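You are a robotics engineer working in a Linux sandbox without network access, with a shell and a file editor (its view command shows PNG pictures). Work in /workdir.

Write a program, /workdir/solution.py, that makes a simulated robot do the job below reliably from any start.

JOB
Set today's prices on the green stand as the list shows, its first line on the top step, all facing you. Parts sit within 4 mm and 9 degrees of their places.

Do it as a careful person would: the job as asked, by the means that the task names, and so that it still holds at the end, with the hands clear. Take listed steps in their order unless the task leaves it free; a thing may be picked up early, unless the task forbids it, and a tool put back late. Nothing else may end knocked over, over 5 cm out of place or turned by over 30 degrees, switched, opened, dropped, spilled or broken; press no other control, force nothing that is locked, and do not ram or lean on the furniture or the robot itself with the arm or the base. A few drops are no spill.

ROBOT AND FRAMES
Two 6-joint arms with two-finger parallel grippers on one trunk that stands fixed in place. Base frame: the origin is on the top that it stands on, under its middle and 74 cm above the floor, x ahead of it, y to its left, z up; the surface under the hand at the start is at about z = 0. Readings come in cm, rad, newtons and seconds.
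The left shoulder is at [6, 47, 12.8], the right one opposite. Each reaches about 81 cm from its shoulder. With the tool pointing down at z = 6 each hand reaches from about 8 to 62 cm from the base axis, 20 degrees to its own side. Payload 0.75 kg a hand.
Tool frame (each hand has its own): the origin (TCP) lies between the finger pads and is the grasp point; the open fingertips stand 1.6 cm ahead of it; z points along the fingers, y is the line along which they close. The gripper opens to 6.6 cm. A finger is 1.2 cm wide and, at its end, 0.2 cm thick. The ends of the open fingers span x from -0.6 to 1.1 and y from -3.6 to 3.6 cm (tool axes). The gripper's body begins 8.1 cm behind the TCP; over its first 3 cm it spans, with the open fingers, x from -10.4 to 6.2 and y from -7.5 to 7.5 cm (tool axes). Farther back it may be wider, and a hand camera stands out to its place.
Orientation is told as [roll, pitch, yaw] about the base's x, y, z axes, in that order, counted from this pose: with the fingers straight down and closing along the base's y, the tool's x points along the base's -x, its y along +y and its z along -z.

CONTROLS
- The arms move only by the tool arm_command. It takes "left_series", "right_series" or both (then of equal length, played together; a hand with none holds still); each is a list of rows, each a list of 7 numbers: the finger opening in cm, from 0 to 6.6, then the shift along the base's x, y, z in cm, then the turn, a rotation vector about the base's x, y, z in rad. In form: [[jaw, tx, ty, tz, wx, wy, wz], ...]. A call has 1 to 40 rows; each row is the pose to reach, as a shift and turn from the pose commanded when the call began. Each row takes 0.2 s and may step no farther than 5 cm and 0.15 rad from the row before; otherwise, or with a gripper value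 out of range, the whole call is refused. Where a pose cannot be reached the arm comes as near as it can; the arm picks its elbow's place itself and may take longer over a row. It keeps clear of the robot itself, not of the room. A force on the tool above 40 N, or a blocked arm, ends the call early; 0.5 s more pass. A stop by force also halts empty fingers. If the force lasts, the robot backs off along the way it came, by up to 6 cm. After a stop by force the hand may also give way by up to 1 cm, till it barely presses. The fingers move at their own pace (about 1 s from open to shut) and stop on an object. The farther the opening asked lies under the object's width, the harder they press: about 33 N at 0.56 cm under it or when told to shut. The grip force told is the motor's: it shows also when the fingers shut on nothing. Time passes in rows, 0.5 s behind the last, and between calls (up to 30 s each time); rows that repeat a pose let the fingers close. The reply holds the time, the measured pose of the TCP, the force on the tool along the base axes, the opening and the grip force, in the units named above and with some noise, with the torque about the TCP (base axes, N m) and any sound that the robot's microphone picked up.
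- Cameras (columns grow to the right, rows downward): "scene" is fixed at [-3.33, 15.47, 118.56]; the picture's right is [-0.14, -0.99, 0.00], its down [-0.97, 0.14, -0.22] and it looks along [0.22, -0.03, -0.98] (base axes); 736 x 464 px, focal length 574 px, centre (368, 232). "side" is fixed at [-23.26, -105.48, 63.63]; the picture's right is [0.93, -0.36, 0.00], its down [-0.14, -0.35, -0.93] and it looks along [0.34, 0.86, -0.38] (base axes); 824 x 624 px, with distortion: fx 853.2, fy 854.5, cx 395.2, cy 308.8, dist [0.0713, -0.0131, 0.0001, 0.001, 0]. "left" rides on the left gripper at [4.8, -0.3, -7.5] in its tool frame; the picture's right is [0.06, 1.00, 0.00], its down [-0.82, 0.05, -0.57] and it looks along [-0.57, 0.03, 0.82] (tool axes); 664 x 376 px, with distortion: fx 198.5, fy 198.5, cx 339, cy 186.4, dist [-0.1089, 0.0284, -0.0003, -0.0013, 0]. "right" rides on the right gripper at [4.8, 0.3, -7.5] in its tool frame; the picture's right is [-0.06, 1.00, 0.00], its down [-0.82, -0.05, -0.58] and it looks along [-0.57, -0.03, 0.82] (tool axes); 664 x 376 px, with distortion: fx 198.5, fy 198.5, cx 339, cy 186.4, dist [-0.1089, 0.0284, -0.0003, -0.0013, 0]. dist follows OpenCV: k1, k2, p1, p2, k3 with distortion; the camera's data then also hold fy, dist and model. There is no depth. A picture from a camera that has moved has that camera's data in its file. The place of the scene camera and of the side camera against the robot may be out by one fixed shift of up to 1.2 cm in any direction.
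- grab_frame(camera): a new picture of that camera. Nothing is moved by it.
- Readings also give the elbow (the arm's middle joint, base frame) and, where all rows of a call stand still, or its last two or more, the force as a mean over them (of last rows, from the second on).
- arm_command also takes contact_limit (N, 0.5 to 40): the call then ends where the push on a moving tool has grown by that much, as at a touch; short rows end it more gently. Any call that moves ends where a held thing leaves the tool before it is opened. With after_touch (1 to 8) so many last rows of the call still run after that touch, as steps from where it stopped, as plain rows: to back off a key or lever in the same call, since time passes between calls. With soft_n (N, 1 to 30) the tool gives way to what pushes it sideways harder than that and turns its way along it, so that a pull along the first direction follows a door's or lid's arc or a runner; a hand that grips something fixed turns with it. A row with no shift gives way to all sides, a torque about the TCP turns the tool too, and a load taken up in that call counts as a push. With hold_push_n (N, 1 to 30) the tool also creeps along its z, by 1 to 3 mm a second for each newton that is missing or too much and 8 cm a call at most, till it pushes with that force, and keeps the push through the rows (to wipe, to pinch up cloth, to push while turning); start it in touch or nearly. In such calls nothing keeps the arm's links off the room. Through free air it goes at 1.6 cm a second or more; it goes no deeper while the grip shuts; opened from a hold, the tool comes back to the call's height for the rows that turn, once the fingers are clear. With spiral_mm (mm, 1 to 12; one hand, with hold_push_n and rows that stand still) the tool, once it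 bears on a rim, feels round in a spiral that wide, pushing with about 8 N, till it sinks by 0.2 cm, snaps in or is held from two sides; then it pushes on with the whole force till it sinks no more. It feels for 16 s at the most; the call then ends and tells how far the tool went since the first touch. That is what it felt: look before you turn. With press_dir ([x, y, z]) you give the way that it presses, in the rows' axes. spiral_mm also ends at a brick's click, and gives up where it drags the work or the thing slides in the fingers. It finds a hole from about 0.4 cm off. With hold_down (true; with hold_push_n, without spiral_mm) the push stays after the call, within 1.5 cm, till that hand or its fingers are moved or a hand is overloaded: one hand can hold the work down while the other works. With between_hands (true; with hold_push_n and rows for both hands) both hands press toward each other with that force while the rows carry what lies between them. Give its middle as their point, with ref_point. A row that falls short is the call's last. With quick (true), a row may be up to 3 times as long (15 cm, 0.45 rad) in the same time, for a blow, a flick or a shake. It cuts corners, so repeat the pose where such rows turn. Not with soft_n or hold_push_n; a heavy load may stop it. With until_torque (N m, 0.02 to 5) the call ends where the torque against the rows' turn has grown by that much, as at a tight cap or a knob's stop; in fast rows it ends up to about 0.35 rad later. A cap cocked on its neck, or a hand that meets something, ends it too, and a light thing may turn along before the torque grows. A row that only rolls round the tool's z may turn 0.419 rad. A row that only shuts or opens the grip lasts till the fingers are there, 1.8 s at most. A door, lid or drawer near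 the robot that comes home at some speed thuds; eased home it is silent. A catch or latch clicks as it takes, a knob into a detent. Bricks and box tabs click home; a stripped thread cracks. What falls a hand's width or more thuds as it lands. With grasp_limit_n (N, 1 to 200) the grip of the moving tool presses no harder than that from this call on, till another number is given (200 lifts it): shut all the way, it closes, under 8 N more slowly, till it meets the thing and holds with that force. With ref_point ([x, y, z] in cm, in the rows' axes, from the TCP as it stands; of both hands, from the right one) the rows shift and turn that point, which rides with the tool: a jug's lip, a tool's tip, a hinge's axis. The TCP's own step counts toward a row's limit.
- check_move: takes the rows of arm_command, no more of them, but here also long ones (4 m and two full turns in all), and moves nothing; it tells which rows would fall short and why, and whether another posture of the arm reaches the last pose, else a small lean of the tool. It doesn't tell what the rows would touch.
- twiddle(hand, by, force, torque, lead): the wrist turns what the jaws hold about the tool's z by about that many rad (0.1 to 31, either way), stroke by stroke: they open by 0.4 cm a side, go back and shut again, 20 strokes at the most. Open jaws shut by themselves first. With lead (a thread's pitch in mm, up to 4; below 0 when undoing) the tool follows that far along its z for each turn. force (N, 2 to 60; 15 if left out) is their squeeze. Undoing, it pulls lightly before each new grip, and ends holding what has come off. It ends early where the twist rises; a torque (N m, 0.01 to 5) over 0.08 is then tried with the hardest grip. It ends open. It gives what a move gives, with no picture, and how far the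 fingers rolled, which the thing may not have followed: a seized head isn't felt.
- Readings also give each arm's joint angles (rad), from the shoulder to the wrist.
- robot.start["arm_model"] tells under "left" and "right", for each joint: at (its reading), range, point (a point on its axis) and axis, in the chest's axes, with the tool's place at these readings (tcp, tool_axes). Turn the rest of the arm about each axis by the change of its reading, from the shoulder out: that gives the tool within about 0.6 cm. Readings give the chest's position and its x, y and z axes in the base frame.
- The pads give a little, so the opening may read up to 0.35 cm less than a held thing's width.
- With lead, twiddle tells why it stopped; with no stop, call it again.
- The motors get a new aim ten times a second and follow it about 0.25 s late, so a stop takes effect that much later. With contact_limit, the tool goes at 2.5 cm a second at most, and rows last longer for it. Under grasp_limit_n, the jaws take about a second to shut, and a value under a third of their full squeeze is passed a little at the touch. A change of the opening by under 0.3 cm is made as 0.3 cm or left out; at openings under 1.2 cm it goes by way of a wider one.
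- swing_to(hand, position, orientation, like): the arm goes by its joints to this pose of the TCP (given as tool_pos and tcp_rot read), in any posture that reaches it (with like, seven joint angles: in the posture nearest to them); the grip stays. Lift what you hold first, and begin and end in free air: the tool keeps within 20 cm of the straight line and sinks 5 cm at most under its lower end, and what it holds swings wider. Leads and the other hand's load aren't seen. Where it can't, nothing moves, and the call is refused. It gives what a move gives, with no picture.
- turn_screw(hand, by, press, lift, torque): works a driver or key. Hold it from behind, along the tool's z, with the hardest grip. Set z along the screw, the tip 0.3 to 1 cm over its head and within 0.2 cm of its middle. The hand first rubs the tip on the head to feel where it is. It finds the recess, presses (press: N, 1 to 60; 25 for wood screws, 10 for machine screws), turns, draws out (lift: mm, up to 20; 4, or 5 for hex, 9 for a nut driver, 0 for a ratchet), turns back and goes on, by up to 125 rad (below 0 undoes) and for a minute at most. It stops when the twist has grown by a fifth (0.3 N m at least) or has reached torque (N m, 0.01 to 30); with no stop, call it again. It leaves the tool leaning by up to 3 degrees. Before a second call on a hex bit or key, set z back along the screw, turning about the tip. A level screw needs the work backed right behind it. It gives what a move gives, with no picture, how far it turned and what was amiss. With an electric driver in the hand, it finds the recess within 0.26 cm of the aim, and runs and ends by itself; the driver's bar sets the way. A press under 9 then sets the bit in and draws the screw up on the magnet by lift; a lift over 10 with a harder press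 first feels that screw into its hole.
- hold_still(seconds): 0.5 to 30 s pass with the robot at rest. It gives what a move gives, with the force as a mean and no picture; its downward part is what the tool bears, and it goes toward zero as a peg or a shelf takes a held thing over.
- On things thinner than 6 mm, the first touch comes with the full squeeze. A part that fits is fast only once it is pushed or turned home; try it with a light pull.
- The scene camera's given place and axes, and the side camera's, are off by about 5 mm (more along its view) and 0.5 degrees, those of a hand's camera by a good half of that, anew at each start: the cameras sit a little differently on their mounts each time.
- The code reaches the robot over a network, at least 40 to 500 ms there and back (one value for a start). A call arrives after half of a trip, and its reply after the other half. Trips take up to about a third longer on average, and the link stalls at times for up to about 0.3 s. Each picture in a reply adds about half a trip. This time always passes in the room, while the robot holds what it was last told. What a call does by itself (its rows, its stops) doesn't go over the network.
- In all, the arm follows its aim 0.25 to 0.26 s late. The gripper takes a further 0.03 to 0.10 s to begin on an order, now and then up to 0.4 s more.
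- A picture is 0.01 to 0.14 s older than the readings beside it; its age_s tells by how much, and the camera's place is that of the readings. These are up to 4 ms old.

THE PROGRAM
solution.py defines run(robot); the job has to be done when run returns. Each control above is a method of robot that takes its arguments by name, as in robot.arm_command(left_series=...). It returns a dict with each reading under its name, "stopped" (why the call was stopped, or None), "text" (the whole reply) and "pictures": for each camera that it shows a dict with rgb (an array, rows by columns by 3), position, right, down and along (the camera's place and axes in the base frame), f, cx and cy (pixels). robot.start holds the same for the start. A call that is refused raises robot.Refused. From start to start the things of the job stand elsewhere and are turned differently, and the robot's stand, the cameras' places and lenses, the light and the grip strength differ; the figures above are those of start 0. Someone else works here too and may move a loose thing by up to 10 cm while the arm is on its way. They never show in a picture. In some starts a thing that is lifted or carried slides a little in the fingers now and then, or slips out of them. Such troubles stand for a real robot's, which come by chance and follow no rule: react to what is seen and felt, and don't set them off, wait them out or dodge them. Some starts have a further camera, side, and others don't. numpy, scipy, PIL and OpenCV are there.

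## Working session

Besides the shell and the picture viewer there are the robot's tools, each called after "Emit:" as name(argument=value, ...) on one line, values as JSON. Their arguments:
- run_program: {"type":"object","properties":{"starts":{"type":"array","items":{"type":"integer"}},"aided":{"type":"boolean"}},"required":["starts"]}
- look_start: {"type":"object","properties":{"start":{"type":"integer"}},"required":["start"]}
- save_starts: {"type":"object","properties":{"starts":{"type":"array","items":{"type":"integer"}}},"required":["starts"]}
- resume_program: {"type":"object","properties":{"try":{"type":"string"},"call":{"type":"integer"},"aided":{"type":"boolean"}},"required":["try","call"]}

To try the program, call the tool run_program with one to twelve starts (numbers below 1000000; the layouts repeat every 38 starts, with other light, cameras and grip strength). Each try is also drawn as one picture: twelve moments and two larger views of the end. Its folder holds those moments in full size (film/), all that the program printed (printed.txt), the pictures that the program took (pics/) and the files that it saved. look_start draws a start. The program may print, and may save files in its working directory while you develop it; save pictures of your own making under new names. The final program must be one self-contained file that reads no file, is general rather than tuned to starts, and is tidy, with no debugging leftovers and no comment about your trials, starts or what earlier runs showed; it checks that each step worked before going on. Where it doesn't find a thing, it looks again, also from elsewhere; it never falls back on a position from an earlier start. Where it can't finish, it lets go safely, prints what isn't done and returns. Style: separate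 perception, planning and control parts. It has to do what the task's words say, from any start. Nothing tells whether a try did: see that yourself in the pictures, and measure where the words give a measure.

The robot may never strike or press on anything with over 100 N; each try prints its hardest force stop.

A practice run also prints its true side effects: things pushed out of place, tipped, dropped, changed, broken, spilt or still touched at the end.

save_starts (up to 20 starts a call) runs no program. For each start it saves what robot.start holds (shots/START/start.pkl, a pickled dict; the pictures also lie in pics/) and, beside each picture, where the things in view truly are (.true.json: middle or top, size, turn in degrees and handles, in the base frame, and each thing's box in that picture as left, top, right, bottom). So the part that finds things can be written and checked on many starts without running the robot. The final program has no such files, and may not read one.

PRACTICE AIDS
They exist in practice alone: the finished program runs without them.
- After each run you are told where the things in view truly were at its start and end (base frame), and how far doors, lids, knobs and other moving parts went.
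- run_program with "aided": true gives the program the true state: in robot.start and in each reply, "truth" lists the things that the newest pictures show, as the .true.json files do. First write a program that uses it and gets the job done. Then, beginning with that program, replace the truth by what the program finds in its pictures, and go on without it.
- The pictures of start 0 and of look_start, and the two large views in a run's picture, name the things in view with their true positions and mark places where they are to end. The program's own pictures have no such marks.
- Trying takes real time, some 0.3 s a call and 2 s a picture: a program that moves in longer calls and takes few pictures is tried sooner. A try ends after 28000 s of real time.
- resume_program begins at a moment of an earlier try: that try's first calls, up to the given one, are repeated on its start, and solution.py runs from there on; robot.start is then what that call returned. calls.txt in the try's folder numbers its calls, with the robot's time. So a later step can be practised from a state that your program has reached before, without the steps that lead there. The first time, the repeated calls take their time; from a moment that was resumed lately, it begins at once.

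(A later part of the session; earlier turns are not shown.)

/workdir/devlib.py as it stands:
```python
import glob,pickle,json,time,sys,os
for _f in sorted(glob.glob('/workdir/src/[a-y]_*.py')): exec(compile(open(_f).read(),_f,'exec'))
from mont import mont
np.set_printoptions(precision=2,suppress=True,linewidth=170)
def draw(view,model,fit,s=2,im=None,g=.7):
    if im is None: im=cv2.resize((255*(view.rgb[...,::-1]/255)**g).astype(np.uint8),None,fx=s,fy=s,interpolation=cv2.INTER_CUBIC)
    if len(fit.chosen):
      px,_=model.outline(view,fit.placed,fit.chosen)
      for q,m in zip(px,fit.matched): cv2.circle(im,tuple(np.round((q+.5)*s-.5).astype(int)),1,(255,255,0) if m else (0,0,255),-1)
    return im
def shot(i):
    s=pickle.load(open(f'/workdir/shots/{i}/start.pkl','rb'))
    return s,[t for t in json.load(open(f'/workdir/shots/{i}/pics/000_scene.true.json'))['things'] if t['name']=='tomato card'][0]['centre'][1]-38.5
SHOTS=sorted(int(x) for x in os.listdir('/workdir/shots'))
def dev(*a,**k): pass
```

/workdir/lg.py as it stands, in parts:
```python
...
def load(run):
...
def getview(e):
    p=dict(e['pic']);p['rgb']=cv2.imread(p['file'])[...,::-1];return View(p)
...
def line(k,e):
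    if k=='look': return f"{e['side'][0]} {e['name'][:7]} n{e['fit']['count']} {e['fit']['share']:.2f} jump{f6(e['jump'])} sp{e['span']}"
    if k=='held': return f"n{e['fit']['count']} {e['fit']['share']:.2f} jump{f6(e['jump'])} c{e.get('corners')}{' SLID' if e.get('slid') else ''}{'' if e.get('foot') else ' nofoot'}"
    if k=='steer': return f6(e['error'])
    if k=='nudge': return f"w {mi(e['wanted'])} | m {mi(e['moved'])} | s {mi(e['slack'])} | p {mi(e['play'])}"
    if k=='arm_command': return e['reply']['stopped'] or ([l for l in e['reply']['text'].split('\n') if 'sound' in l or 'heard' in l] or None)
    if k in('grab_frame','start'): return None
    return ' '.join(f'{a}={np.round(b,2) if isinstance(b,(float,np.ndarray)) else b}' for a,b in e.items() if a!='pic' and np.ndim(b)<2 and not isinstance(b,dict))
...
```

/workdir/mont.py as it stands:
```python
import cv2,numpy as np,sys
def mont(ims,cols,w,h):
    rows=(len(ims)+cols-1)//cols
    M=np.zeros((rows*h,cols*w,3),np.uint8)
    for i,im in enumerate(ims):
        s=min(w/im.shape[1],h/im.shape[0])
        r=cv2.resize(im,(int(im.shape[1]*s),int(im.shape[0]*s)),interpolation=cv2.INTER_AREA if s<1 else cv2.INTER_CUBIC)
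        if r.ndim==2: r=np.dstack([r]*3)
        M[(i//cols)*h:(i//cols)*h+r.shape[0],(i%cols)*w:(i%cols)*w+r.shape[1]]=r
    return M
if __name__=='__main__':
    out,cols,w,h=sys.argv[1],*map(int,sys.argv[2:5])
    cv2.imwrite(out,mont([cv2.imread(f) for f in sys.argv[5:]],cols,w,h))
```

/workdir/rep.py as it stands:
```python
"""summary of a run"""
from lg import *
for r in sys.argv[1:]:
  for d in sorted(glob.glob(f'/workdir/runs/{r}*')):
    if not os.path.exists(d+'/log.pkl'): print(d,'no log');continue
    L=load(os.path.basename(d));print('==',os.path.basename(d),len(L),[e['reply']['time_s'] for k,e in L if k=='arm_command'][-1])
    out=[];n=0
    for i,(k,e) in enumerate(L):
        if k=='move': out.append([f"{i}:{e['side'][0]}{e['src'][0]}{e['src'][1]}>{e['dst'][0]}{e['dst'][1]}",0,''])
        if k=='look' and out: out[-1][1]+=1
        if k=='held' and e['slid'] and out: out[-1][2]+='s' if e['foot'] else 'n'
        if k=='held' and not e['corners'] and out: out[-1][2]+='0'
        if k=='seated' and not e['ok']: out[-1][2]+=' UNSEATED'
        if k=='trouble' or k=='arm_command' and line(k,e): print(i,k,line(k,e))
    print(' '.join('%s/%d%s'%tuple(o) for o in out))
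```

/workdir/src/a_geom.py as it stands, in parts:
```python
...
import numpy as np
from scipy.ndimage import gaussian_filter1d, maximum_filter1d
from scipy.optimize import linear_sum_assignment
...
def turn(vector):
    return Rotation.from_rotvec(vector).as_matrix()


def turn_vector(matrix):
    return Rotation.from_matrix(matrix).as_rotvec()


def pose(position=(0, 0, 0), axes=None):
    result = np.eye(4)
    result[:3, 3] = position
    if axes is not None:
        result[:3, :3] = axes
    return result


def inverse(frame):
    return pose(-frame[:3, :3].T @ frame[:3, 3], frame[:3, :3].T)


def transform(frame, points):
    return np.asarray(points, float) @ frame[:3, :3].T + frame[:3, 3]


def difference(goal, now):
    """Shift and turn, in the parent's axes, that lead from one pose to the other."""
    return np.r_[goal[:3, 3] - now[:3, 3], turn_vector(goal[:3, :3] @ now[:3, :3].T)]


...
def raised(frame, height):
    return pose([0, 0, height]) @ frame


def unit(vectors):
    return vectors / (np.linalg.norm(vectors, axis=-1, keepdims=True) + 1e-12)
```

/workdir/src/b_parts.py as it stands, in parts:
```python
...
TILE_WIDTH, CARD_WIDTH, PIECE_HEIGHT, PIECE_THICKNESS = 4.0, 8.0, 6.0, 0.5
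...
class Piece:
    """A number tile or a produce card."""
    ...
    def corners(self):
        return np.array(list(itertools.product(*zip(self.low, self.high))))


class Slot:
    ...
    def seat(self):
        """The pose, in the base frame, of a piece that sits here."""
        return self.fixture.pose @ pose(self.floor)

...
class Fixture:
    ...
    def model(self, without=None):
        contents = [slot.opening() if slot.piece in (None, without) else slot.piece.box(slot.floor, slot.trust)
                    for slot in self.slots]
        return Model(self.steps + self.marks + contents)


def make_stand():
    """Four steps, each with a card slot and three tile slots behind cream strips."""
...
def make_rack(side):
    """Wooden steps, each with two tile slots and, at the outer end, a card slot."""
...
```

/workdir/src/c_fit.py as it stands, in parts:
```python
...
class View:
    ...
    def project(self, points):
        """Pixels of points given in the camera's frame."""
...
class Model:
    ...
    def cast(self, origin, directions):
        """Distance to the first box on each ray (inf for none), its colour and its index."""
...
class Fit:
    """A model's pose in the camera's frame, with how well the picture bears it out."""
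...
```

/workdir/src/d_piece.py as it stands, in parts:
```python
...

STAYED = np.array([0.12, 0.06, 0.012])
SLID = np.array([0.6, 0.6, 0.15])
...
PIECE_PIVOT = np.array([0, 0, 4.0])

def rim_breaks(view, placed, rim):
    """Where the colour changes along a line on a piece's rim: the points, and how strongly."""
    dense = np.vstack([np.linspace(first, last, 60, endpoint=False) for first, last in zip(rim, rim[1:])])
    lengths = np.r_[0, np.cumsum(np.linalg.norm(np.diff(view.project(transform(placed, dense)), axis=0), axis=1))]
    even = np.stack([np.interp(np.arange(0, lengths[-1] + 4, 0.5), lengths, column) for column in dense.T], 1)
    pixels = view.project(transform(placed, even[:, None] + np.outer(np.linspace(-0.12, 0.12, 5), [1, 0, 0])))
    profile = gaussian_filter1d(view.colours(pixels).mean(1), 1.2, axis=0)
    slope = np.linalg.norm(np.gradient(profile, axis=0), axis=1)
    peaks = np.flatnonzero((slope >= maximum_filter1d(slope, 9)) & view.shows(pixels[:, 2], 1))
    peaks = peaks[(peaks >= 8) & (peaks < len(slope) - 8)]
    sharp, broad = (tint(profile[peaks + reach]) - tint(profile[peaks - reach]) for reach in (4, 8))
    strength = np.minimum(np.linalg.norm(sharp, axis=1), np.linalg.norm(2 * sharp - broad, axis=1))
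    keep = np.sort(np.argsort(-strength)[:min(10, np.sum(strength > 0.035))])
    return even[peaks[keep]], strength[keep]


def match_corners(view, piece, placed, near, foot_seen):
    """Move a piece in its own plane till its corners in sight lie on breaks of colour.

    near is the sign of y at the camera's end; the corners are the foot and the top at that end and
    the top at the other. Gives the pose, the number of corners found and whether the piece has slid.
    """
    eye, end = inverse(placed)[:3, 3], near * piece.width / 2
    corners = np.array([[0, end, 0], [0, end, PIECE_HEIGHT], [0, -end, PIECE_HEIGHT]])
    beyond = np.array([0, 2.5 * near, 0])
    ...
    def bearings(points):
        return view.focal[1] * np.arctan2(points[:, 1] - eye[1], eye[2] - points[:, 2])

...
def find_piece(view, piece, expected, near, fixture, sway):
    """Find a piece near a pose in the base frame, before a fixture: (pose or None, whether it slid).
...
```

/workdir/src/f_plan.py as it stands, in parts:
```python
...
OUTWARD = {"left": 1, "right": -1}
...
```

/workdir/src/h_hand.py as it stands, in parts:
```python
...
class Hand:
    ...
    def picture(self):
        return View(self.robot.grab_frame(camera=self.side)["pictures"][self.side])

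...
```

```bash
cd /workdir; python rep.py 007; for s in 1 31 20 24; do python lg.py 007_start$s 0 70 rim rack list fixture calib | cut -c1-150; done
```

```text
== 007_start1 1908 824.1
208 trouble text=the piece has left the right hand
1520 trouble text=the left arm was stopped: out of reach
38:r12>00/24ssssssssssssssnnnnn 216:r21>01/14 307:r01>03/13 393:l21>02/170 506:r32>10/17sss0sssnnn0nn 623:r31>12/14 714:r20>13/14 806:l00>11/13 890:r22>20/23ssssssnn0ssssn000n 1056:r10>21/49sssssssssssssssssssnsssssssnsn0n0s000ss00ss00n00n UNSEATED 1423:r30>23/13 1507:l01>22/2 1528:r00>32/12n 1608:l10>33/15 1704:l11>31/17 1812:l22>30/15
== 007_start20 1480 709.8
57:r12>00/15 153:r21>01/15 248:l21>02/14 338:r01>03/13 423:r32>10/13n 509:l10>13/14sssssssnn 607:r31>12/13sssssnnnn 700:l00>11/16ssssssnn0 811:r22>20/13 894:r10>21/16s 998:r30>23/12sssssssn 1083:r00>32/13 1166:r20>33/15 1265:l11>31/15 1361:l22>30/17sssssssnnnn
== 007_start24 1569 731.0
38:r12>00/17 147:r21>01/16 252:l21>02/14 344:r01>03/15ss 444:r32>10/14 534:l10>13/16 638:r31>12/17 747:l00>11/16 851:r22>20/16 955:r10>21/14 1047:l01>22/14 1138:r30>23/13 1220:r00>32/13 1302:l11>31/14 1394:r20>33/12 1472:l22>30/15
== 007_start31 2771 1331.3
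1646 trouble text=the piece does not go into slot 3 of step 2 of the green stand
37:l21>02/15 135:l00>01/150 233:r12>00/15 328:r21>03/14 418:l10>13/37ssssssnsnnn0n0n0ssn0n0n0ssssssnsn0n0nnn0nsnnn 692:r32>10/16 795:r01>11/13 878:r31>12/114ss0s0ssssssssssssssssssssssssssssssssssssssssssssssssssssssssssssssssssn 1726:l01>22/44ssssnssss0ssssnnsnsnnn0nnnsnsnsnnnnnnnnnnn 2062:l11>21/22nnnnnnnn 2212:r22>20/12 2288:r30>23/14 2378:l22>30/16ssssssnnnnn 2492:r10>31/16 2597:r00>32/13 2680:r20>33/14n
4 fixture name=green stand share=0.98 at=[24.17 10.15  0.  ]
5 fixture name=left rack share=0.89 at=[20.81 38.78  0.  ]
6 fixture name=right rack share=0.99 at=[ 23.89 -18.44   0.  ]
8 calib side=left share=1.0 off=[-0.32 -0.14  0.47  0.   -0.    0.  ]
10 calib side=right share=1.0 off=[-0.51 -0.48  0.16  0.   -0.   -0.  ]
14 rim colour=[181.17 140.51  97.87] apart=0.04
15 rim colour=[ 85.24 148.88  49.66] apart=0.97
16 rim colour=[70.4  34.66 80.56] apart=0.96
17 rim colour=[228.05 184.34  42.76] apart=0.67
18 rack seen=[(None, 0.0), (None, 0.0), None, (None, 0.0), (None, 0.0), 98, (None, 0.0), (None, 0.0), 287, (0, 0.89), (7, 0.92), 46]
22 rack seen=[(2, 0.94), (0, 0.95), None, (1, 0.95), (6, 0.96), 98, (5, 0.95), (0, 0.95), 287, (0, 0.89), (7, 0.92), 46]
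27 rim colour=[150.19 111.56  69.84] apart=0.04
28 rim colour=[209.51  97.36  44.19] apart=0.3
29 rim colour=[174.43  35.3   29.31] apart=1.15
30 rack seen=[(None, 0.0), (None, 0.0), None, (None, 0.0), (None, 0.0), None, (None, 0.0), (None, 0.0), 2]
34 rack seen=[(0, 0.93), (4, 0.94), None, (5, 0.95), (1, 0.96), None, (3, 0.95), (8, 0.96), 2]
36 list lines=[((1, 4, 0), 0.95, 287), ((0, 8, 0), 0.95, 99), ((1, 2, 5), 0.94, 2), ((0, 7, 5), 0.94, 21)]
4 fixture name=green stand share=0.96 at=[24.9  -5.86  0.  ]
5 fixture name=left rack share=0.99 at=[21.75 22.69  0.  ]
6 fixture name=right rack share=0.92 at=[ 24.5  -34.49   0.  ]
8 calib side=left share=0.97 off=[-0.06  0.23  0.35  0.    0.    0.  ]
10 calib side=right share=1.0 off=[-0.21 -0.05 -0.13 -0.    0.    0.  ]
14 rim colour=[195.36 167.36 116.63] apart=0.06
15 rim colour=[104.56 178.87  69.83] apart=0.89
16 rim colour=[84.07 48.23 98.13] apart=0.82
17 rim colour=[240.76 204.47  45.33] apart=0.73
18 rack seen=[(None, 0.0), (None, 0.0), None, (None, 0.0), (None, 0.0), 101, (None, 0.0), (None, 0.0), 283, (0, 0.92), (7, 0.93), 49]
22 rack seen=[(2, 0.95), (0, 0.94), None, (1, 0.95), (6, 0.96), 101, (5, 0.95), (0, 0.96), 283, (0, 0.92), (7, 0.93), 49]
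27 rim colour=[146.66 118.21  71.87] apart=0.07
28 rim colour=[187.77  93.75  41.84] apart=0.23
29 rim colour=[146.24  29.91  23.06] apart=1.1
30 rack seen=[(None, 0.0), (None, 0.0), None, (None, 0.0), (None, 0.0), None, (None, 0.0), (None, 0.0), 3]
34 rack seen=[(0, 0.95), (4, 0.95), None, (5, 0.96), (1, 0.95), None, (3, 0.95), (8, 0.95), 3]
36 list lines=[((0, 8, 0), 0.95, 102), ((0, 7, 5), 0.95, 22), ((1, 2, 5), 0.94, 2), ((1, 4, 0), 0.94, 284)]
4 fixture name=green stand share=0.95 at=[24.1   6.41  0.  ]
5 fixture name=left rack share=0.88 at=[20.89 34.72  0.  ]
6 fixture name=right rack share=0.9 at=[ 23.73 -21.74   0.  ]
8 calib side=left share=0.59 off=[-0.02  0.04  0.43 -0.   -0.    0.  ]
11 calib side=left share=0.72 off=[ 0.43 -0.35 -0.67  0.   -0.    0.  ]
13 calib side=right share=0.84 off=[ 0.23 -0.04 -0.59  0.    0.   -0.  ]
17 rim colour=[163.75 129.79  81.47] apart=0.04
18 rim colour=[ 83.34 148.38  43.87] apart=1.03
19 rim colour=[70.98 35.7  74.63] apart=0.88
20 rim colour=[226.5  182.83  30.39] apart=0.93
21 rack seen=[(None, 0.0), (None, 0.0), None, (None, 0.0), (None, 0.0), 97, (None, 0.0), (None, 0.0), 294, (0, 0.91), (7, 0.92), 47]
25 rack seen=[(2, 0.94), (0, 0.95), None, (1, 0.95), (6, 0.96), 97, (5, 0.94), (0, 0.95), 294, (0, 0.91), (7, 0.92), 47]
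30 rim colour=[185.86 148.79  91.56] apart=0.06
31 rim colour=[229.09 109.84  49.65] apart=0.28
32 rim colour=[186.45  49.08  39.24] apart=0.95
33 rack seen=[(None, 0.0), (None, 0.0), None, (None, 0.0), (None, 0.0), None, (None, 0.0), (None, 0.0), 4]
37 rack seen=[(0, 0.89), (None, 0.0), None, (5, 0.93), (None, 0.0), None, (3, 0.95), (None, 0.0), 4]
41 rack seen=[(0, 0.89), (None, 0.0), None, (5, 0.93), (1, 0.93), None, (3, 0.95), (8, 0.94), 4]
45 rack seen=[(0, 0.89), (None, 0.0), None, (5, 0.93), (1, 0.93), None, (3, 0.95), (8, 0.94), 4]
49 rack seen=[(0, 0.89), (None, 0.0), None, (5, 0.93), (1, 0.93), None, (3, 0.95), (8, 0.94), 4]
53 rack seen=[(0, 0.89), (None, 0.0), None, (5, 0.93), (1, 0.93), None, (3, 0.95), (8, 0.94), 4]
55 list lines=[((0, 7, 5), 0.95, 21), ((0, 8, 0), 0.95, 100), ((1, 2, 5), 0.95, 2), ((1, 4, 0), 0.94, 284)]
4 fixture name=green stand share=0.91 at=[23.64  4.3  -0.  ]
5 fixture name=left rack share=0.92 at=[20.89 32.96 -0.  ]
6 fixture name=right rack share=0.95 at=[ 22.88 -24.33   0.  ]
8 calib side=left share=0.84 off=[ 0.17 -0.21 -0.37  0.   -0.    0.  ]
10 calib side=right share=1.0 off=[-0.17 -0.25 -0.17 -0.   -0.   -0.  ]
14 rim colour=[217.32 167.13 101.53] apart=0.04
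15 rim colour=[112.11 180.25  54.48] apart=0.96
16 rim colour=[99.03 48.7  90.77] apart=0.85
17 rim colour=[251.16 219.65  59.78] apart=0.59
18 rack seen=[(None, 0.0), (None, 0.0), None, (None, 0.0), (None, 0.0), 93, (None, 0.0), (None, 0.0), 310, (0, 0.91), (7, 0.93), 50]
22 rack seen=[(2, 0.94), (0, 0.94), None, (1, 0.96), (6, 0.96), 93, (5, 0.96), (0, 0.96), 310, (0, 0.91), (7, 0.93), 50]
27 rim colour=[232.94 176.97 105.64] apart=0.03
28 rim colour=[253.47 145.69  65.45] apart=0.11
29 rim colour=[228.48  50.2   35.47] apart=1.06
30 rack seen=[(None, 0.0), (None, 0.0), None, (None, 0.0), (None, 0.0), None, (None, 0.0), (None, 0.0), 5]
34 rack seen=[(0, 0.94), (4, 0.95), None, (5, 0.96), (1, 0.95), None, (3, 0.96), (8, 0.95), 5]
36 list lines=[((0, 8, 0), 0.95, 95), ((0, 7, 5), 0.95, 30), ((1, 4, 0), 0.93, 309), ((1, 2, 5), 0.93, 5)]
```

```bash
cd /workdir && cat > mv.py <<'E'
"""mv.py RUN index [n]: estimate vs truth through one move"""
from lg import *
L=load(sys.argv[1]);i0=int(sys.argv[2]);mv=L[i0][1];YS=[13.5,5.5,-.1,-5.3]
sh=[t for t in L[0][1]['reply']['truth'] if t['name']=='tomato card'][0]['centre'][1]-38.5
r,c=mv['dst'];T=np.array([16.2+5.2*r,YS[c]+sh,3.4+2.2*r]);n=0;lo,hi=(int(sys.argv[3]),int(sys.argv[4])) if len(sys.argv)>3 else (0,999)
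for i in range(i0+1,len(L)):
    k,e=L[i]
    if k=='move': break
    if k=='arm_command': F=e['reply'][mv['side']+'_wrist_force'];op=e['reply'][mv['side']+'_gripper_width']
    if k=='grab_frame': tr=e['reply'].get('truth',[])
    if k=='look': lk=e
    if k in('trouble','seated'): print(i,k,line(k,e))
    if k=='held' and L[i+1][0]!='held':
        n+=1
        if not lo<=n<=hi: continue
        P=inverse(mv['seat'])@e['at'];est=transform(P,[0,0,3])-[0,0,3]
        t=min(tr,key=lambda t:np.linalg.norm(np.array(t.get('centre',[0,0,0]))-T-est));d=np.array(t['centre'])-T
        print(i,'%.2f'%lk['fit']['share'],'est %.2f %.2f %.2f r %.0f %.0f %.0f'%(*est,*np.degrees(turn_vector(P[:3,:3]))),'| %.1f %.1f %.1f t%d y%d |'%(*d,t['tilt'],t['yaw']+90),'c%d'%e['corners']+'S'*e['slid']+'n'*(not e['foot']),'F %d %d %d'%tuple(F),op)
E
python mv.py 007_start1 38; python mv.py 007_start31 418 1 24
```

```text
69 0.86 est 0.28 0.51 7.94 r -15 1 2 | 0.5 0.2 8.6 t2 y0 | c3S F -1 -6 -1 0.38
76 0.86 est 0.30 -1.56 9.23 r -3 2 -1 | 0.4 -2.1 9.9 t12 y-4 | c2 F 1 4 0 0.38
83 0.82 est -0.10 -0.00 10.36 r -0 2 2 | 0.1 -0.6 11.0 t15 y-3 | c2 F -1 -4 -1 0.38
91 0.81 est -0.10 -0.70 3.60 r -1 0 3 | 0.2 -1.3 4.3 t15 y-4 | c2 F 0 0 2 0.38
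98 0.88 est -0.13 0.02 3.09 r 0 1 3 | 0.4 -0.7 3.8 t16 y-6 | c2 F 0 1 1 0.38
107 0.82 est -0.16 0.11 2.36 r 0 0 -1 | 0.2 -0.6 3.1 t17 y-9 | c2 F 1 0 2 0.38
115 0.86 est 0.27 -0.00 2.00 r -0 1 -1 | 0.6 -0.8 2.7 t17 y-8 | c2 F 0 0 1 0.38
122 0.85 est 0.33 -0.71 2.57 r 16 -3 -8 | 0.3 -0.7 2.6 t16 y-7 | c1n F 0 0 1 0.38
130 0.90 est -7.24 1.37 7.00 r 9 9 17 | -7.2 1.2 7.1 t16 y16 | c2S F -2 -4 0 0.38
138 0.90 est -0.01 0.22 4.91 r -8 -1 2 | 0.0 0.0 5.4 t9 y2 | c2S F 1 6 -1 0.38
146 0.86 est 1.02 -0.77 3.27 r -1 0 -4 | 0.9 -1.1 3.7 t15 y-3 | c3 F 1 5 -1 0.38
154 0.92 est 0.31 -0.07 3.20 r 2 -0 -1 | 0.2 -0.4 3.6 t18 y1 | c3 F 0 0 1 0.38
162 0.89 est 0.11 -0.21 2.08 r -0 -0 -0 | 0.0 -0.6 2.5 t16 y2 | c2 F 0 -3 0 0.38
170 0.86 est -0.13 0.04 1.86 r 0 1 0 | -0.3 -0.3 2.3 t16 y2 | c2 F 0 -3 1 0.38
178 0.86 est 0.01 -0.03 1.78 r -0 0 0 | -0.1 -0.4 2.2 t16 y2 | c2 F -2 -5 1 0.38
186 0.83 est -0.02 0.11 1.37 r 0 -0 1 | -0.2 -0.2 1.8 t16 y2 | c2n F -1 -2 0 0.38
194 0.79 est 0.00 0.09 0.87 r -0 -0 -0 | -0.1 -0.3 1.3 t15 y1 | c2n F -1 -1 0 0.38
201 0.82 est -0.14 -0.14 0.96 r 16 -0 2 | -0.1 -0.2 1.0 t16 y2 | c1n F 0 0 3 0.38
208 trouble text=the piece has left the right hand
448 0.88 est -0.29 0.06 6.52 r 1 1 -0 | -0.3 0.1 6.6 t1 y-1 | c3 F -3 5 -2 0.39
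456 0.83 est -0.17 0.38 3.63 r 5 -0 -0 | -0.2 0.3 3.3 t0 y0 | c3S F 0 -1 1 0.39
463 0.82 est 0.05 -0.81 2.34 r 3 -1 1 | 0.1 -0.1 2.9 t4 y0 | c3S F 2 -5 0 0.39
469 0.84 est 0.07 0.64 3.96 r -6 1 0 | 0.1 0.7 4.0 t7 y0 | c3 F 2 -4 0 0.39
477 0.83 est 0.58 0.41 2.60 r 0 -1 1 | 0.6 0.5 2.7 t1 y1 | c3 F -1 5 -1 0.39
485 0.83 est -0.03 0.18 2.21 r 7 0 -1 | 0.0 0.2 2.0 t0 y0 | c3S F -1 3 0 0.39
493 0.82 est 0.30 -0.68 1.26 r 1 -0 2 | 0.3 0.1 1.8 t7 y1 | c3S F 1 -4 0 0.39
501 0.80 est 0.06 -0.00 1.29 r -0 -0 0 | 0.1 0.8 1.8 t7 y0 | c1n F 2 -4 0 0.39
509 0.82 est 0.12 0.02 1.34 r -1 -1 0 | 0.1 0.8 1.9 t9 y0 | c1n F 1 -6 0 0.39
517 0.80 est -0.03 0.16 1.32 r -1 -1 1 | 0.1 1.0 1.8 t8 y0 | c0n F 0 0 -1 0.39
525 0.84 est -0.09 0.02 1.33 r -1 -2 0 | 0.0 0.8 1.8 t8 y-1 | c0n F -2 6 3 0.39
533 0.83 est -0.06 -0.07 1.32 r -1 -1 0 | 0.1 0.7 1.8 t8 y-1 | c0n F 0 5 6 0.39
541 0.82 est 0.04 -1.04 0.90 r 7 -0 -0 | 0.1 0.7 2.3 t7 y-1 | c3S F -1 4 0 0.39
549 0.84 est 0.27 0.56 0.55 r 1 -2 3 | 0.3 2.5 1.8 t13 y3 | c0n F -2 -4 2 0.39
557 0.83 est 0.21 0.05 0.81 r -2 -1 1 | 0.3 2.0 2.0 t15 y0 | c0n F -1 4 4 0.39
565 0.84 est 0.21 0.03 0.79 r -1 -1 1 | 0.3 2.0 2.0 t15 y0 | c0n F -1 4 8 0.39
572 0.83 est 0.25 2.05 3.26 r -14 1 1 | 0.3 2.1 3.3 t14 y0 | c3 F -1 0 -2 0.39
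580 0.83 est 3.13 0.69 3.40 r -3 -9 10 | 3.0 0.7 3.4 t4 y7 | c2 F -12 7 -1 0.47
588 0.86 est 1.59 0.02 4.36 r 2 0 -1 | 1.6 0.1 4.2 t4 y-1 | c3S F -2 5 0 0.39
596 0.81 est 0.09 -0.37 2.26 r 1 -1 1 | 0.1 0.4 2.8 t6 y0 | c3S F 2 -4 0 0.39
603 0.81 est 0.07 0.98 2.32 r -8 1 -1 | 0.1 1.1 2.4 t7 y-1 | c2 F 1 -4 -2 0.39
610 0.84 est 1.48 0.79 2.30 r 0 -3 4 | 1.5 0.9 2.3 t3 y4 | c3 F -2 5 -1 0.39
618 0.81 est -0.09 -0.05 2.10 r 7 -1 -0 | -0.1 0.4 2.0 t1 y0 | c3S F -1 4 -1 0.39
626 0.83 est 0.62 -1.54 0.33 r 6 -0 2 | 0.6 0.6 1.8 t6 y2 | c3S F 1 -5 0 0.39
690 seated ok=True
```

```bash
cd /workdir && cat > strip.py <<'E'
"""strip.py RUN:i ... close-ups of held pieces with the estimated corners"""
from lg import *
ims=[];C={}
for a in sys.argv[1:]:
    r,i=a.split(':');i=int(i);L=C[r]=C.get(r) or load(r)
    while L[i][0]!='held': i+=1
    e=L[i][1];v=getview(e);im=draw(v,None,Fit(None),3);w=e['model']['high'][0][1];o=1 if 'left' in e['pic']['file'] else -1
    Q=v.project(transform(e['fit']['placed'],[[0,o*w,0],[0,o*w,6],[0,-o*w,6]]));Q=np.round((Q+.5)*3-.5).astype(int)
    for q in Q: cv2.line(im,(q[0]-36,q[1]),(q[0]-22,q[1]),(255,255,0));cv2.circle(im,tuple(q),1,(0,0,255),-1)
    c=Q[1,0];im=im[0:800,c-70:c+70].copy();cv2.putText(im,r.split('start')[1]+':%d'%i,(2,790),0,.5,(0,255,255));ims.append(im)
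cv2.imwrite('v/a.png',np.hstack(ims))
E
python strip.py 007_start1:60 007_start1:69 007_start1:1090 007_start31:448 007_start31:456 007_start31:463 007_start31:920 007_start31:1000 007_start20:540 007_start20:1400
```

```text
(no output)
```

View /workdir/v/a.png

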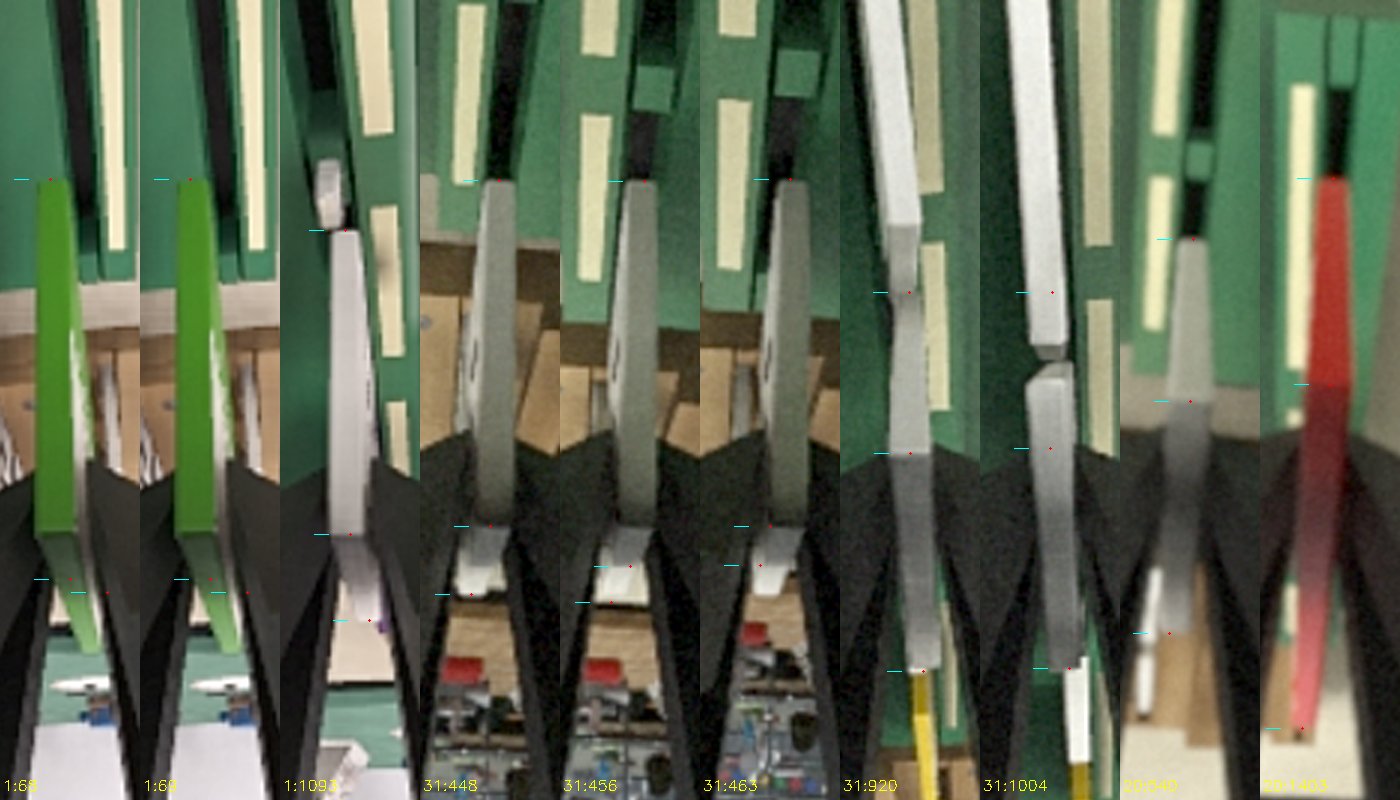

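```bash
cd /workdir && cat > sl.py <<'E'
"""true centre of the held piece minus the one predicted from the grasp-time hold"""
from lg import *
for r in sys.argv[1:]:
 for d in sorted(glob.glob(f'/workdir/runs/{r}*')):
  L=load(os.path.basename(d));print('==',os.path.basename(d));allv=[]
  sh=[t for t in L[0][1]['reply']['truth'] if t['name']=='tomato card'][0]['centre'][1]-38.5
  TR={'green stand':pose([24,5+sh,0]),'left rack':pose([21,33.5+sh,0]),'right rack':pose([23.6,-23.5+sh,0])};R={};state=0
  for i,(k,e) in enumerate(L):
    if k=='move': mv=e;key=f"{i}:{e['side'][0]}{e['dst'][0]}{e['dst'][1]} L{e['lean']:.0f}";state=0
    if k=='gripped': state=1
    if k=='grab_frame': tr=e['reply'].get('truth',[])
    if k=='look' and state and .2<e['opening']<.7:
        cam=TR[e['name']]@inverse(e['fit']['placed'])
        if state==1:
            if e['name']=='green stand': state=0;continue
            H=inverse(cam)@TR[e['name']]@pose(make_rack(mv['side']).slots[3*mv['src'][0]+mv['src'][1]].floor);state=2;R[key]=[];continue
        P=cam@H;c=transform(P,[0,0,3]);t=min(tr,key=lambda t:np.linalg.norm(np.array(t.get('centre',[0,0,0]))-c))
        R[key].append((*(t['centre']-c),t['tilt']-np.degrees(np.arccos(P[2,2]))))
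  for k,v in R.items():
    v=np.array(v)[:7]
    if len(v)==0: continue
    if abs(v[:,:3]).max()>.3: print(k,' '.join('(%.1f %.1f %.1f %.0f)'%tuple(x) for x in v))
    else: allv.append((k.split(':')[1][0]=='l',*v[2:].mean(0)))
  a=np.array(allv)
  for s in (1,0): print('lr'[1-s],a[a[:,0]==s,1:].mean(0),a[a[:,0]==s,1:].std(0))
E
python sl.py 007
```

```text
== 007_start1
506:r10 L42 (-3.3 -0.1 -11.2 54) (-3.5 0.3 -12.4 47) (-3.3 0.7 -5.9 48) (-3.0 0.2 -5.3 46) (-2.9 -0.0 -4.7 46) (-3.0 0.2 -4.2 46) (-3.0 0.1 -3.7 46)
l [-0.05 -0.02  0.04 -0.11] [0.04 0.07 0.03 0.11]
r [ 0.02 -0.02  0.06  0.01] [0.09 0.03 0.04 0.25]
== 007_start20
423:r10 L33 (-5.7 0.2 -11.6 -1) (-5.2 0.7 -5.6 -1) (-5.1 0.3 -5.4 -1) (-5.1 -0.1 -4.8 -1) (-5.3 0.0 -4.0 -1) (-5.3 0.1 -3.4 -1) (-5.3 -0.0 -2.9 -0)
509:l13 L9 (0.0 0.1 -0.4 -1) (-0.1 0.2 -0.4 0) (0.0 0.1 -0.4 0) (-0.0 0.1 -0.4 0) (0.0 0.1 -0.4 0) (0.0 0.1 -0.4 -0) (-0.1 0.1 -0.4 -0)
607:r12 L6 (-0.0 0.0 -0.4 1) (-0.1 0.0 -0.4 0) (-0.1 0.1 -0.4 -2) (-0.1 0.0 -0.4 -2) (-0.0 0.0 -0.4 -2) (-0.0 0.0 -0.4 -1) (-0.1 0.0 -0.4 -2)
700:l11 L6 (0.0 -0.0 -0.5 0) (-0.0 -0.0 -0.5 1) (-0.1 -0.0 -0.6 1) (-0.0 -0.1 -0.6 0) (-0.1 -0.1 -0.5 0) (0.0 -0.1 -0.5 -1) (0.0 -0.1 -0.6 -1)
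998:r23 L6 (-0.0 -0.1 -0.4 -0) (-0.0 -0.1 -0.4 -1) (0.0 -0.0 -0.4 0) (-0.0 -0.1 -0.4 -0) (0.0 -0.1 -0.4 -1) (0.0 -0.1 -0.4 -1) (-0.0 -0.1 -0.4 -1)
l [ 0.02 -0.   -0.02 -1.22] [0.02 0.09 0.05 1.23]
r [-0.02  0.    0.04 -0.22] [0.03 0.05 0.05 0.38]
== 007_start24
444:r10 L27 (-5.6 0.1 -11.5 -1) (-5.0 0.6 -4.8 -2) (-5.1 0.1 -5.8 -1) (-5.2 -0.1 -4.7 -0) (-5.2 0.1 -4.1 -0) (-5.2 0.1 -3.5 -0) (-5.2 -0.1 -3.1 -0)
l [-0.05 -0.02  0.08 -0.25] [0.06 0.07 0.07 0.48]
r [-0.   -0.    0.05 -0.02] [0.04 0.06 0.05 0.24]
== 007_start31
692:r10 L12 (-5.5 0.1 -11.4 -0) (-4.8 0.6 -5.3 -1) (-5.3 0.1 -5.6 -0) (-5.2 0.0 -4.6 -1) (-5.3 -0.2 -4.3 -1) (-5.3 -0.2 -4.0 -1) (-5.3 -0.1 -3.9 -1)
878:r12 L6 (-0.1 0.1 0.0 0) (-0.0 0.0 0.1 -1) (-0.1 0.1 0.1 6) (0.0 0.4 0.1 0) (-0.1 0.4 0.2 15) (-0.1 0.5 0.1 18) (0.0 0.4 0.2 19)
l [-0.03  0.   -0.01 -0.2 ] [0.05 0.07 0.12 1.61]
r [ 0.03 -0.    0.04  0.07] [0.05 0.06 0.03 0.34]
```

```bash
cd /workdir && cat > mkheld.py <<'E'
"""collect pictures of held pieces with grasp-time hold and truth -> v/held.pkl (no pixels)"""
from lg import *
COL={'left':[None,(230,100,25),(200,30,25)],'right':[None,(70,160,35),(80,30,110),(220,170,20)]}
out=[]
for r in sys.argv[1:]:
 for d in sorted(glob.glob(f'/workdir/runs/{r}*')):
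  L=load(os.path.basename(d))
  if 'truth' not in L[0][1]['reply']: continue
  sh=[t for t in L[0][1]['reply']['truth'] if t['name']=='tomato card'][0]['centre'][1]-38.5
  FX={'green stand':make_stand(),'left rack':make_rack('left'),'right rack':make_rack('right')}
  for f,p in zip(FX.values(),([24,5+sh,0],[21,33.5+sh,0],[23.6,-23.5+sh,0])): f.pose=pose(p)
  for s in OUTWARD:
    for sl in FX[s+' rack'].slots: sl.piece=Piece(4) if sl.width==4 else COL[s][sl.row] and Piece(8,COL[s][sl.row])
  state=0;pc=None
  for i,(k,e) in enumerate(L):
    if k=='move':
        if pc: t=FX['green stand'].slots[4*mv['dst'][0]+mv['dst'][1]];t.piece=pc;t.trust=0
        mv=e;state=0;pc=None
    if k=='gripped': state=1
    if k=='grab_frame': tr=e['reply'].get('truth',[])
    if k=='look' and state and .2<e['opening']<.7:
        cam=FX[e['name']].pose@inverse(e['fit']['placed'])
        if state==1:
            if e['name']=='green stand': state=0;continue
            sl=FX[e['name']].slots[3*mv['src'][0]+mv['src'][1]];pc,sl.piece=sl.piece or pc,None
            H=inverse(cam)@sl.seat();state=2;cur=dict(key=f"{os.path.basename(d)}:{i} {e['side'][0]}{mv['dst'][0]}{mv['dst'][1]} L{mv['lean']:.0f}",H=H,piece=pc,side=e['side'],mount=e['mount'],frames=[],ref=(i,e['pic'],cam,copy.deepcopy(FX[e['name']])))
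            if mv['src']!=(3,2): out.append(cur)
            continue
        P=cam@H;c=transform(P,[0,0,3]);t=min(tr,key=lambda t:np.linalg.norm(np.array(t.get('centre',[0,0,0]))-c))
        if e['name']=='green stand' and t['foot_top_z'][0]<2.05+2.2*mv['dst'][0] or abs(t['tilt']-np.degrees(np.arccos(P[2,2])))>4: state=0;continue
        cur['frames'].append((i,e['pic'],cam,copy.deepcopy(FX[e['name']]),t))
pickle.dump(out,open('v/held.pkl','wb'));print(len(out),sum(len(o['frames']) for o in out))
E
python mkheld.py 007 && cat > t24.py <<'E'
import devlib
from lg import *
D=pickle.load(open('v/held.pkl','rb'));devlib.match_corners=lambda v,p,placed,n,f:(placed,3,False)
R={}
for m in D:
    rows=[]
    hold=m['mount']@m['H'];n=np.sign(hold[1,0])*np.array([0,1.,0]);pv=transform(hold,PIECE_PIVOT)
    flat=pose(pv*[1,0,1],turn(np.cross(hold[:3,0],n))@hold[:3,:3])@pose(-PIECE_PIVOT);H2=inverse(m['mount'])@flat
    for i,pic,cam,fx,t in m['frames'][1:]:
        v=getview(dict(pic=pic));v.pose=cam;P=cam@m['H'];dz=t['centre'][2]-transform(P,[0,0,3])[2];dz*=abs(dz)>.2
        F,_=find_piece(v,m['piece'],raised(P,dz),OUTWARD[m['side']],fx,(.1,.025))
        if F is None: continue
        d=difference(inverse(cam@H2)@F,np.eye(4))
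        rows.append([transform(Q,[0,0,3])[0]-t['centre'][0] for Q in (P,cam@H2,F)]+[np.degrees(turn_vector(Q[:3,:3])[2])-t['yaw']-90 for Q in (P,cam@H2,F)]+[d[0],*np.degrees(d[4:])])
    if rows: R.setdefault((m['key'].split(':')[0],m['side']),[]).append(np.r_[np.mean(rows,0),np.std(rows,0)[6]])
for k,v in R.items(): print(k,np.mean(v,0),'\n      sd',np.std(v,0))
E
python t24.py
```

```text
58 302
('007_start1', 'right') [-0.03 -0.02 -0.02  0.4   0.14 -0.03 -0.   -0.05 -0.18  0.  ] 
      sd [0.08 0.02 0.02 0.33 0.12 0.16 0.01 0.18 0.16 0.  ]
('007_start1', 'left') [ 0.04  0.01 -0.01  0.11  0.25  0.11 -0.03  0.26 -0.14  0.02] 
      sd [0.04 0.01 0.02 0.58 0.12 0.54 0.01 0.12 0.53 0.01]
('007_start20', 'right') [ 0.02  0.   -0.01  0.2   0.17  0.09 -0.01 -0.03 -0.08  0.01] 
      sd [0.03 0.02 0.02 0.33 0.21 0.29 0.02 0.23 0.34 0.  ]
('007_start20', 'left') [ 0.    0.   -0.03 -0.55  0.07 -0.66 -0.06  0.38 -0.73  0.02] 
      sd [0.03 0.01 0.01 0.34 0.16 0.29 0.01 0.14 0.19 0.01]
('007_start24', 'right') [-0.   -0.02 -0.03  0.37  0.19 -0.26  0.   -0.16 -0.45  0.01] 
      sd [0.05 0.01 0.02 0.29 0.12 0.31 0.01 0.18 0.3  0.01]
('007_start24', 'left') [ 0.04 -0.01 -0.04 -0.19 -0.07 -0.38 -0.04  0.2  -0.31  0.01] 
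      sd [0.06 0.01 0.02 0.14 0.12 0.25 0.01 0.13 0.23 0.  ]
('007_start31', 'left') [ 0.03  0.   -0.01  0.08  0.22 -0.09 -0.03  0.17 -0.3   0.01] 
      sd [0.04 0.01 0.01 0.29 0.16 0.28 0.01 0.12 0.26 0.01]
('007_start31', 'right') [-0.03 -0.01 -0.02  0.28  0.05 -0.19  0.   -0.16 -0.24  0.01] 
      sd [0.05 0.01 0.02 0.32 0.21 0.43 0.02 0.13 0.37 0.01]
```

```bash
cd /workdir && python - <<'E'
s=open('src/d_piece.py').read()
a=s.index('STAYED = ');b=s.index('def rim_breaks');c=s.index('def match_corners')
s=s[:a]+s[b:c]+'''class Slide:
    """The odds, on a grid, of how far a piece has shifted (y, z) and turned in its own plane.

    The evidence is where the colour breaks along the piece's rim: at the foot and the top of the
    camera's end, whose y has the sign near, and at the top of the other end.
    """

    GRID = np.stack(np.meshgrid(np.arange(-15, 16) * 0.04, np.arange(-36, 13) * 0.05, np.arange(-14, 15) * 0.015,
                                indexing="ij"), -1)
    PIVOT = np.array([0, 0, 4.2])

    def __init__(self, piece, placed, near):
        self.first, self.near, self.step = placed, near, np.zeros(3)
        self.eye = inverse(placed)[:3, 3]
        end = near * piece.width / 2
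        self.corners = np.array([[0, end, 0], [0, end, PIECE_HEIGHT], [0, -end, PIECE_HEIGHT]])
        arms = (self.corners - self.PIVOT) @ [0, 1, 1j]
        moved = arms * np.exp(1j * self.GRID[..., 2:]) + (self.GRID @ [1, 1j, 0])[..., None] + 1j * self.PIVOT[2]
        self.bearings = self.bearing(moved.real, moved.imag)
        self.odds = np.exp(-0.5 * np.sum((self.GRID / [0.08, 0.05, 0.008]) ** 2, -1))

    def bearing(self, y, z):
        return self.near * np.arctan2(self.eye[1] - y, self.eye[2] - z)

    def placed(self):
        """The piece's likely pose in the camera's frame."""
        return self.first @ pose(self.PIVOT + [0, *self.step[:2]], turn([self.step[2], 0, 0])) @ pose(-self.PIVOT)

    def expect(self):
        """Allow for a slide since the last picture: now and then downward, seldom any other way."""
        sunk = gaussian_filter(np.pad(self.odds[:, 8:], ((0, 0), (0, 8), (0, 0))), (1.5, 5, 0.8), mode="constant")
        self.odds += 3e-2 * sunk + 2e-4 * gaussian_filter(self.odds, (7, 10, 7), mode="constant")

    def observe(self, view, foot_seen):
        """Weigh the odds by a picture. Gives the number of corners that it shows where they should be."""
        beyond, placed = np.array([0, 2.5 * self.near, 0]), self.placed()
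        breaks, strength = rim_breaks(view, placed, [self.corners[0] + beyond, *self.corners, self.corners[2] - beyond])
        _, y, z = transform(inverse(self.first) @ placed, breaks).T
        scale = np.arange(-0.5, 1.6, 0.001)
        pixels = (scale[:, None] - self.bearing(y, z)) * view.focal[1]
        support = np.log1p(np.exp(-0.5 * pixels ** 2) @ (150 * np.minimum(strength, 0.2)))
        passed = (pixels > 0) @ np.maximum(strength - 0.06, 0)
        in_sight = self.bearings[..., 0 if foot_seen else 1:]
        at_corners = np.interp(in_sight, scale, support)
        between = np.interp(in_sight[..., 1:] - 0.02, scale, passed) - np.interp(in_sight[..., :-1] + 0.02, scale, passed)
        self.odds *= np.exp(at_corners.sum(-1) - np.clip(10 * between, 0, 3).sum(-1))
        self.odds /= self.odds.sum()
        best = np.unravel_index(gaussian_filter(self.odds, 1.2, mode="constant").argmax(), self.odds.shape)
        weights = self.odds * np.all(np.abs(self.GRID - self.GRID[best]) < [0.15, 0.2, 0.05], axis=-1)
        self.step = np.tensordot(weights, self.GRID, 3) / weights.sum()
        return int(np.sum(np.tensordot(weights, at_corners, 3) > weights.sum()))
'''
open('src/d_piece.py','w').write(s)
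E
cat > t25.py <<'E'
from lg import *
D=pickle.load(open('v/held.pkl','rb'));rng=np.random.default_rng(0);mode=sys.argv[1];ALL=[];t0=time.time();n=0
for m in D:
    hold=m['mount']@m['H'];nn=np.sign(hold[1,0])*np.array([0,1.,0]);pv=transform(hold,Slide.PIVOT)
    H=inverse(m['mount'])@pose(pv*[1,0,1],turn(np.cross(hold[:3,0],nn))@hold[:3,:3])@pose(-Slide.PIVOT)
    s=np.zeros(3)
    if mode=='sink': s=np.array([0,rng.uniform(.3,.8),0])
    if mode=='turn': s=np.array([rng.uniform(-.2,.2),rng.uniform(0,.5),rng.choice([-1,1])*rng.uniform(.05,.14)])
    S=Slide(m['piece'],H@pose(Slide.PIVOT+[0,*s[:2]],turn([s[2],0,0]))@pose(-Slide.PIVOT),OUTWARD[m['side']]);rows=[]
    if mode=='real': S.observe(getview(dict(pic=m['ref'][1])),False)
    for i,pic,cam,fx,t in m['frames']:
        v=getview(dict(pic=pic));eye=(inverse(fx.pose)@cam)[:3,3];M=fx.model();o=OUTWARD[m['side']]
        sight=transform(inverse(fx.pose)@cam@S.placed(),[[0,o*(m['piece'].width/2+d),0] for d in (0,.5)])-eye
        dist,col,box=M.cast(eye,unit(sight));foot=not np.any(np.isfinite(dist)&((M.high-M.low)[box,2]>5.9)&((M.high-M.low)[box,0]<1))
        S.expect();c=S.observe(v,foot);P=cam@S.placed();n+=1
        rows.append([*(transform(P,[0,0,3])-t['centre'])[1:],np.degrees(S.step[2]+s[2]),c,foot])
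    rows=np.array(rows)
    if len(rows)<3: continue
    ALL.append(rows[-1])
    if abs(rows[2:,:2]).max()>.2 or abs(rows[2:,2]).max()>2.5: print(m['key'],s,' '.join('(%.2f %.2f %.0f c%d%d)'%tuple(r) for r in rows[:7]))
print(np.mean(ALL,0),np.std(ALL,0),(time.time()-t0)/n)
E
for m in real sink turn; do echo $m; python t25.py $m; done
```

```text
real
sink
turnTraceback (most recent call last):
  File "/workdir/t25.py", line 10, in <module>
    if mode=='real': S.observe(getview(dict(pic=m['ref'][1])),False)
                     ~~~~~~~~~^^^^^^^^^^^^^^^^^^^^^^^^^^^^^^^^^^^^^^
  File "/workdir/src/d_piece.py", line 70, in observe
    best = np.unravel_index(gaussian_filter(self.odds, 1.2, mode="constant").argmax(), self.odds.shape)
                            ^^^^^^^^^^^^^^^
NameError: name 'gaussian_filter' is not defined. Did you mean: 'gaussian_filter1d'?
Traceback (most recent call last):
  File "/workdir/t25.py", line 15, in <module>
    S.expect();c=S.observe(v,foot);P=cam@S.placed();n+=1
    ~~~~~~~~^^
  File "/workdir/src/d_piece.py", line 53, in expect
    sunk = gaussian_filter(np.pad(self.odds[:, 8:], ((0, 0), (0, 8), (0, 0))), (1.5, 5, 0.8), mode="constant")
           ^^^^^^^^^^^^^^^
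NameError: name 'gaussian_filter' is not defined. Did you mean: 'gaussian_filter1d'?
Traceback (most recent call last):
  File "/workdir/t25.py", line 15, in <module>
    S.expect();c=S.observe(v,foot);P=cam@S.placed();n+=1
    ~~~~~~~~^^
  File "/workdir/src/d_piece.py", line 53, in expect
    sunk = gaussian_filter(np.pad(self.odds[:, 8:], ((0, 0), (0, 8), (0, 0))), (1.5, 5, 0.8), mode="constant")
           ^^^^^^^^^^^^^^^
NameError: name 'gaussian_filter' is not defined. Did you mean: 'gaussian_filter1d'?
```

```bash
cd /workdir && sed -i 's/import gaussian_filter1d/import gaussian_filter, gaussian_filter1d/' src/a_geom.py; for m in real sink turn; do echo $m; python t25.py $m > v/o.txt; wc -l < v/o.txt; tail -9 v/o.txt | cut -c1-200; done
```

```text
real
3
007_start20:1390 l30 L12 [0. 0. 0.] (-0.07 -0.26 0 c21) (-0.01 -0.08 4 c31) (0.02 -0.00 4 c31) (0.05 0.01 4 c31) (0.05 0.03 4 c31) (-0.02 0.04 4 c31)
007_start31:2402 l30 L12 [0. 0. 0.] (-0.15 0.10 1 c01) (-0.05 -0.02 3 c31) (-0.02 -0.04 4 c31) (-0.02 -0.02 3 c31) (-0.02 -0.01 3 c31)
[ 0.02 -0.05  0.11  2.89  0.95] [0.06 0.04 0.86 0.31 0.22] 0.040707354514014644
sink
4
007_start1:1841 l30 L12 [0.   0.32 0.  ] (0.04 0.25 -0 c31) (0.07 0.31 -0 c31) (0.14 0.28 -0 c31) (-0.05 0.05 0 c31) (0.03 -0.02 0 c31)
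007_start20:1390 l30 L12 [0.   0.79 0.  ] (-0.12 0.86 -0 c11) (0.08 -0.17 0 c21) (0.03 0.01 4 c31) (0.05 0.02 4 c31) (0.05 0.05 4 c31) (-0.02 0.04 4 c31)
007_start31:2402 l30 L12 [0.   0.47 0.  ] (-0.11 0.60 -0 c21) (-0.04 -0.01 3 c31) (-0.02 -0.04 4 c31) (-0.02 -0.02 3 c31) (-0.03 -0.02 3 c31)
[ 0.02 -0.05  0.1   2.91  0.95] [0.05 0.04 0.89 0.28 0.22] 0.036473846593439975
turn
9
007_start1:412 l02 L6 [-0.2   0.43  0.05] (-0.07 -0.21 2 c31) (-0.13 -0.20 2 c31) (-0.11 -0.10 1 c31) (-0.12 -0.15 1 c31) (-0.09 -0.21 1 c31) (-0.11 -0.19 1 c20) (-0.05 -0.16 1 c31)
007_start1:1632 l33 L15 [-0.06  0.29  0.08] (0.07 0.22 4 c31) (0.05 0.15 4 c10) (0.07 0.13 4 c20) (0.02 0.04 -0 c20) (-0.07 -0.07 -0 c20) (-0.04 -0.02 -0 c20)
007_start20:724 l11 L6 [ 0.05  0.46 -0.14] (-0.10 0.95 -8 c21) (-0.13 0.96 -8 c11) (-0.15 1.04 -8 c11) (-0.02 -0.07 1 c31) (-0.07 -0.16 1 c31) (-0.04 -0.15 1 c31)
007_start20:835 r20 L39 [-0.    0.21 -0.11] (-0.11 0.18 -6 c21) (-0.09 0.12 -6 c21) (-0.03 0.17 -6 c21) (-0.03 0.07 -6 c31)
007_start20:1390 l30 L12 [0.18 0.07 0.14] (0.14 0.17 7 c21) (0.02 0.13 8 c31) (0.03 0.01 4 c31) (0.05 0.01 4 c31) (0.04 0.05 4 c31) (-0.04 0.05 4 c31)
007_start31:442 l13 L39 [-0.08  0.13  0.13] (0.01 0.09 7 c31) (-0.03 0.20 7 c31) (0.01 0.16 7 c31) (0.01 0.15 7 c31) (0.00 0.12 7 c31) (-0.02 0.20 7 c31)
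007_start31:2236 r20 L12 [-0.14  0.34 -0.07] (-0.11 0.31 -4 c21) (-0.05 0.22 -4 c31) (-0.05 0.21 -3 c31) (0.01 0.15 -3 c21)
007_start31:2402 l30 L12 [0.03 0.1  0.1 ] (0.03 0.18 5 c31) (0.05 0.16 5 c31) (0.01 -0.04 4 c31) (0.00 -0.02 4 c31) (0.00 -0.01 4 c31)
[ 0.02 -0.05  0.11  2.89  0.95] [0.06 0.06 1.64 0.31 0.22] 0.036385015146621805
```

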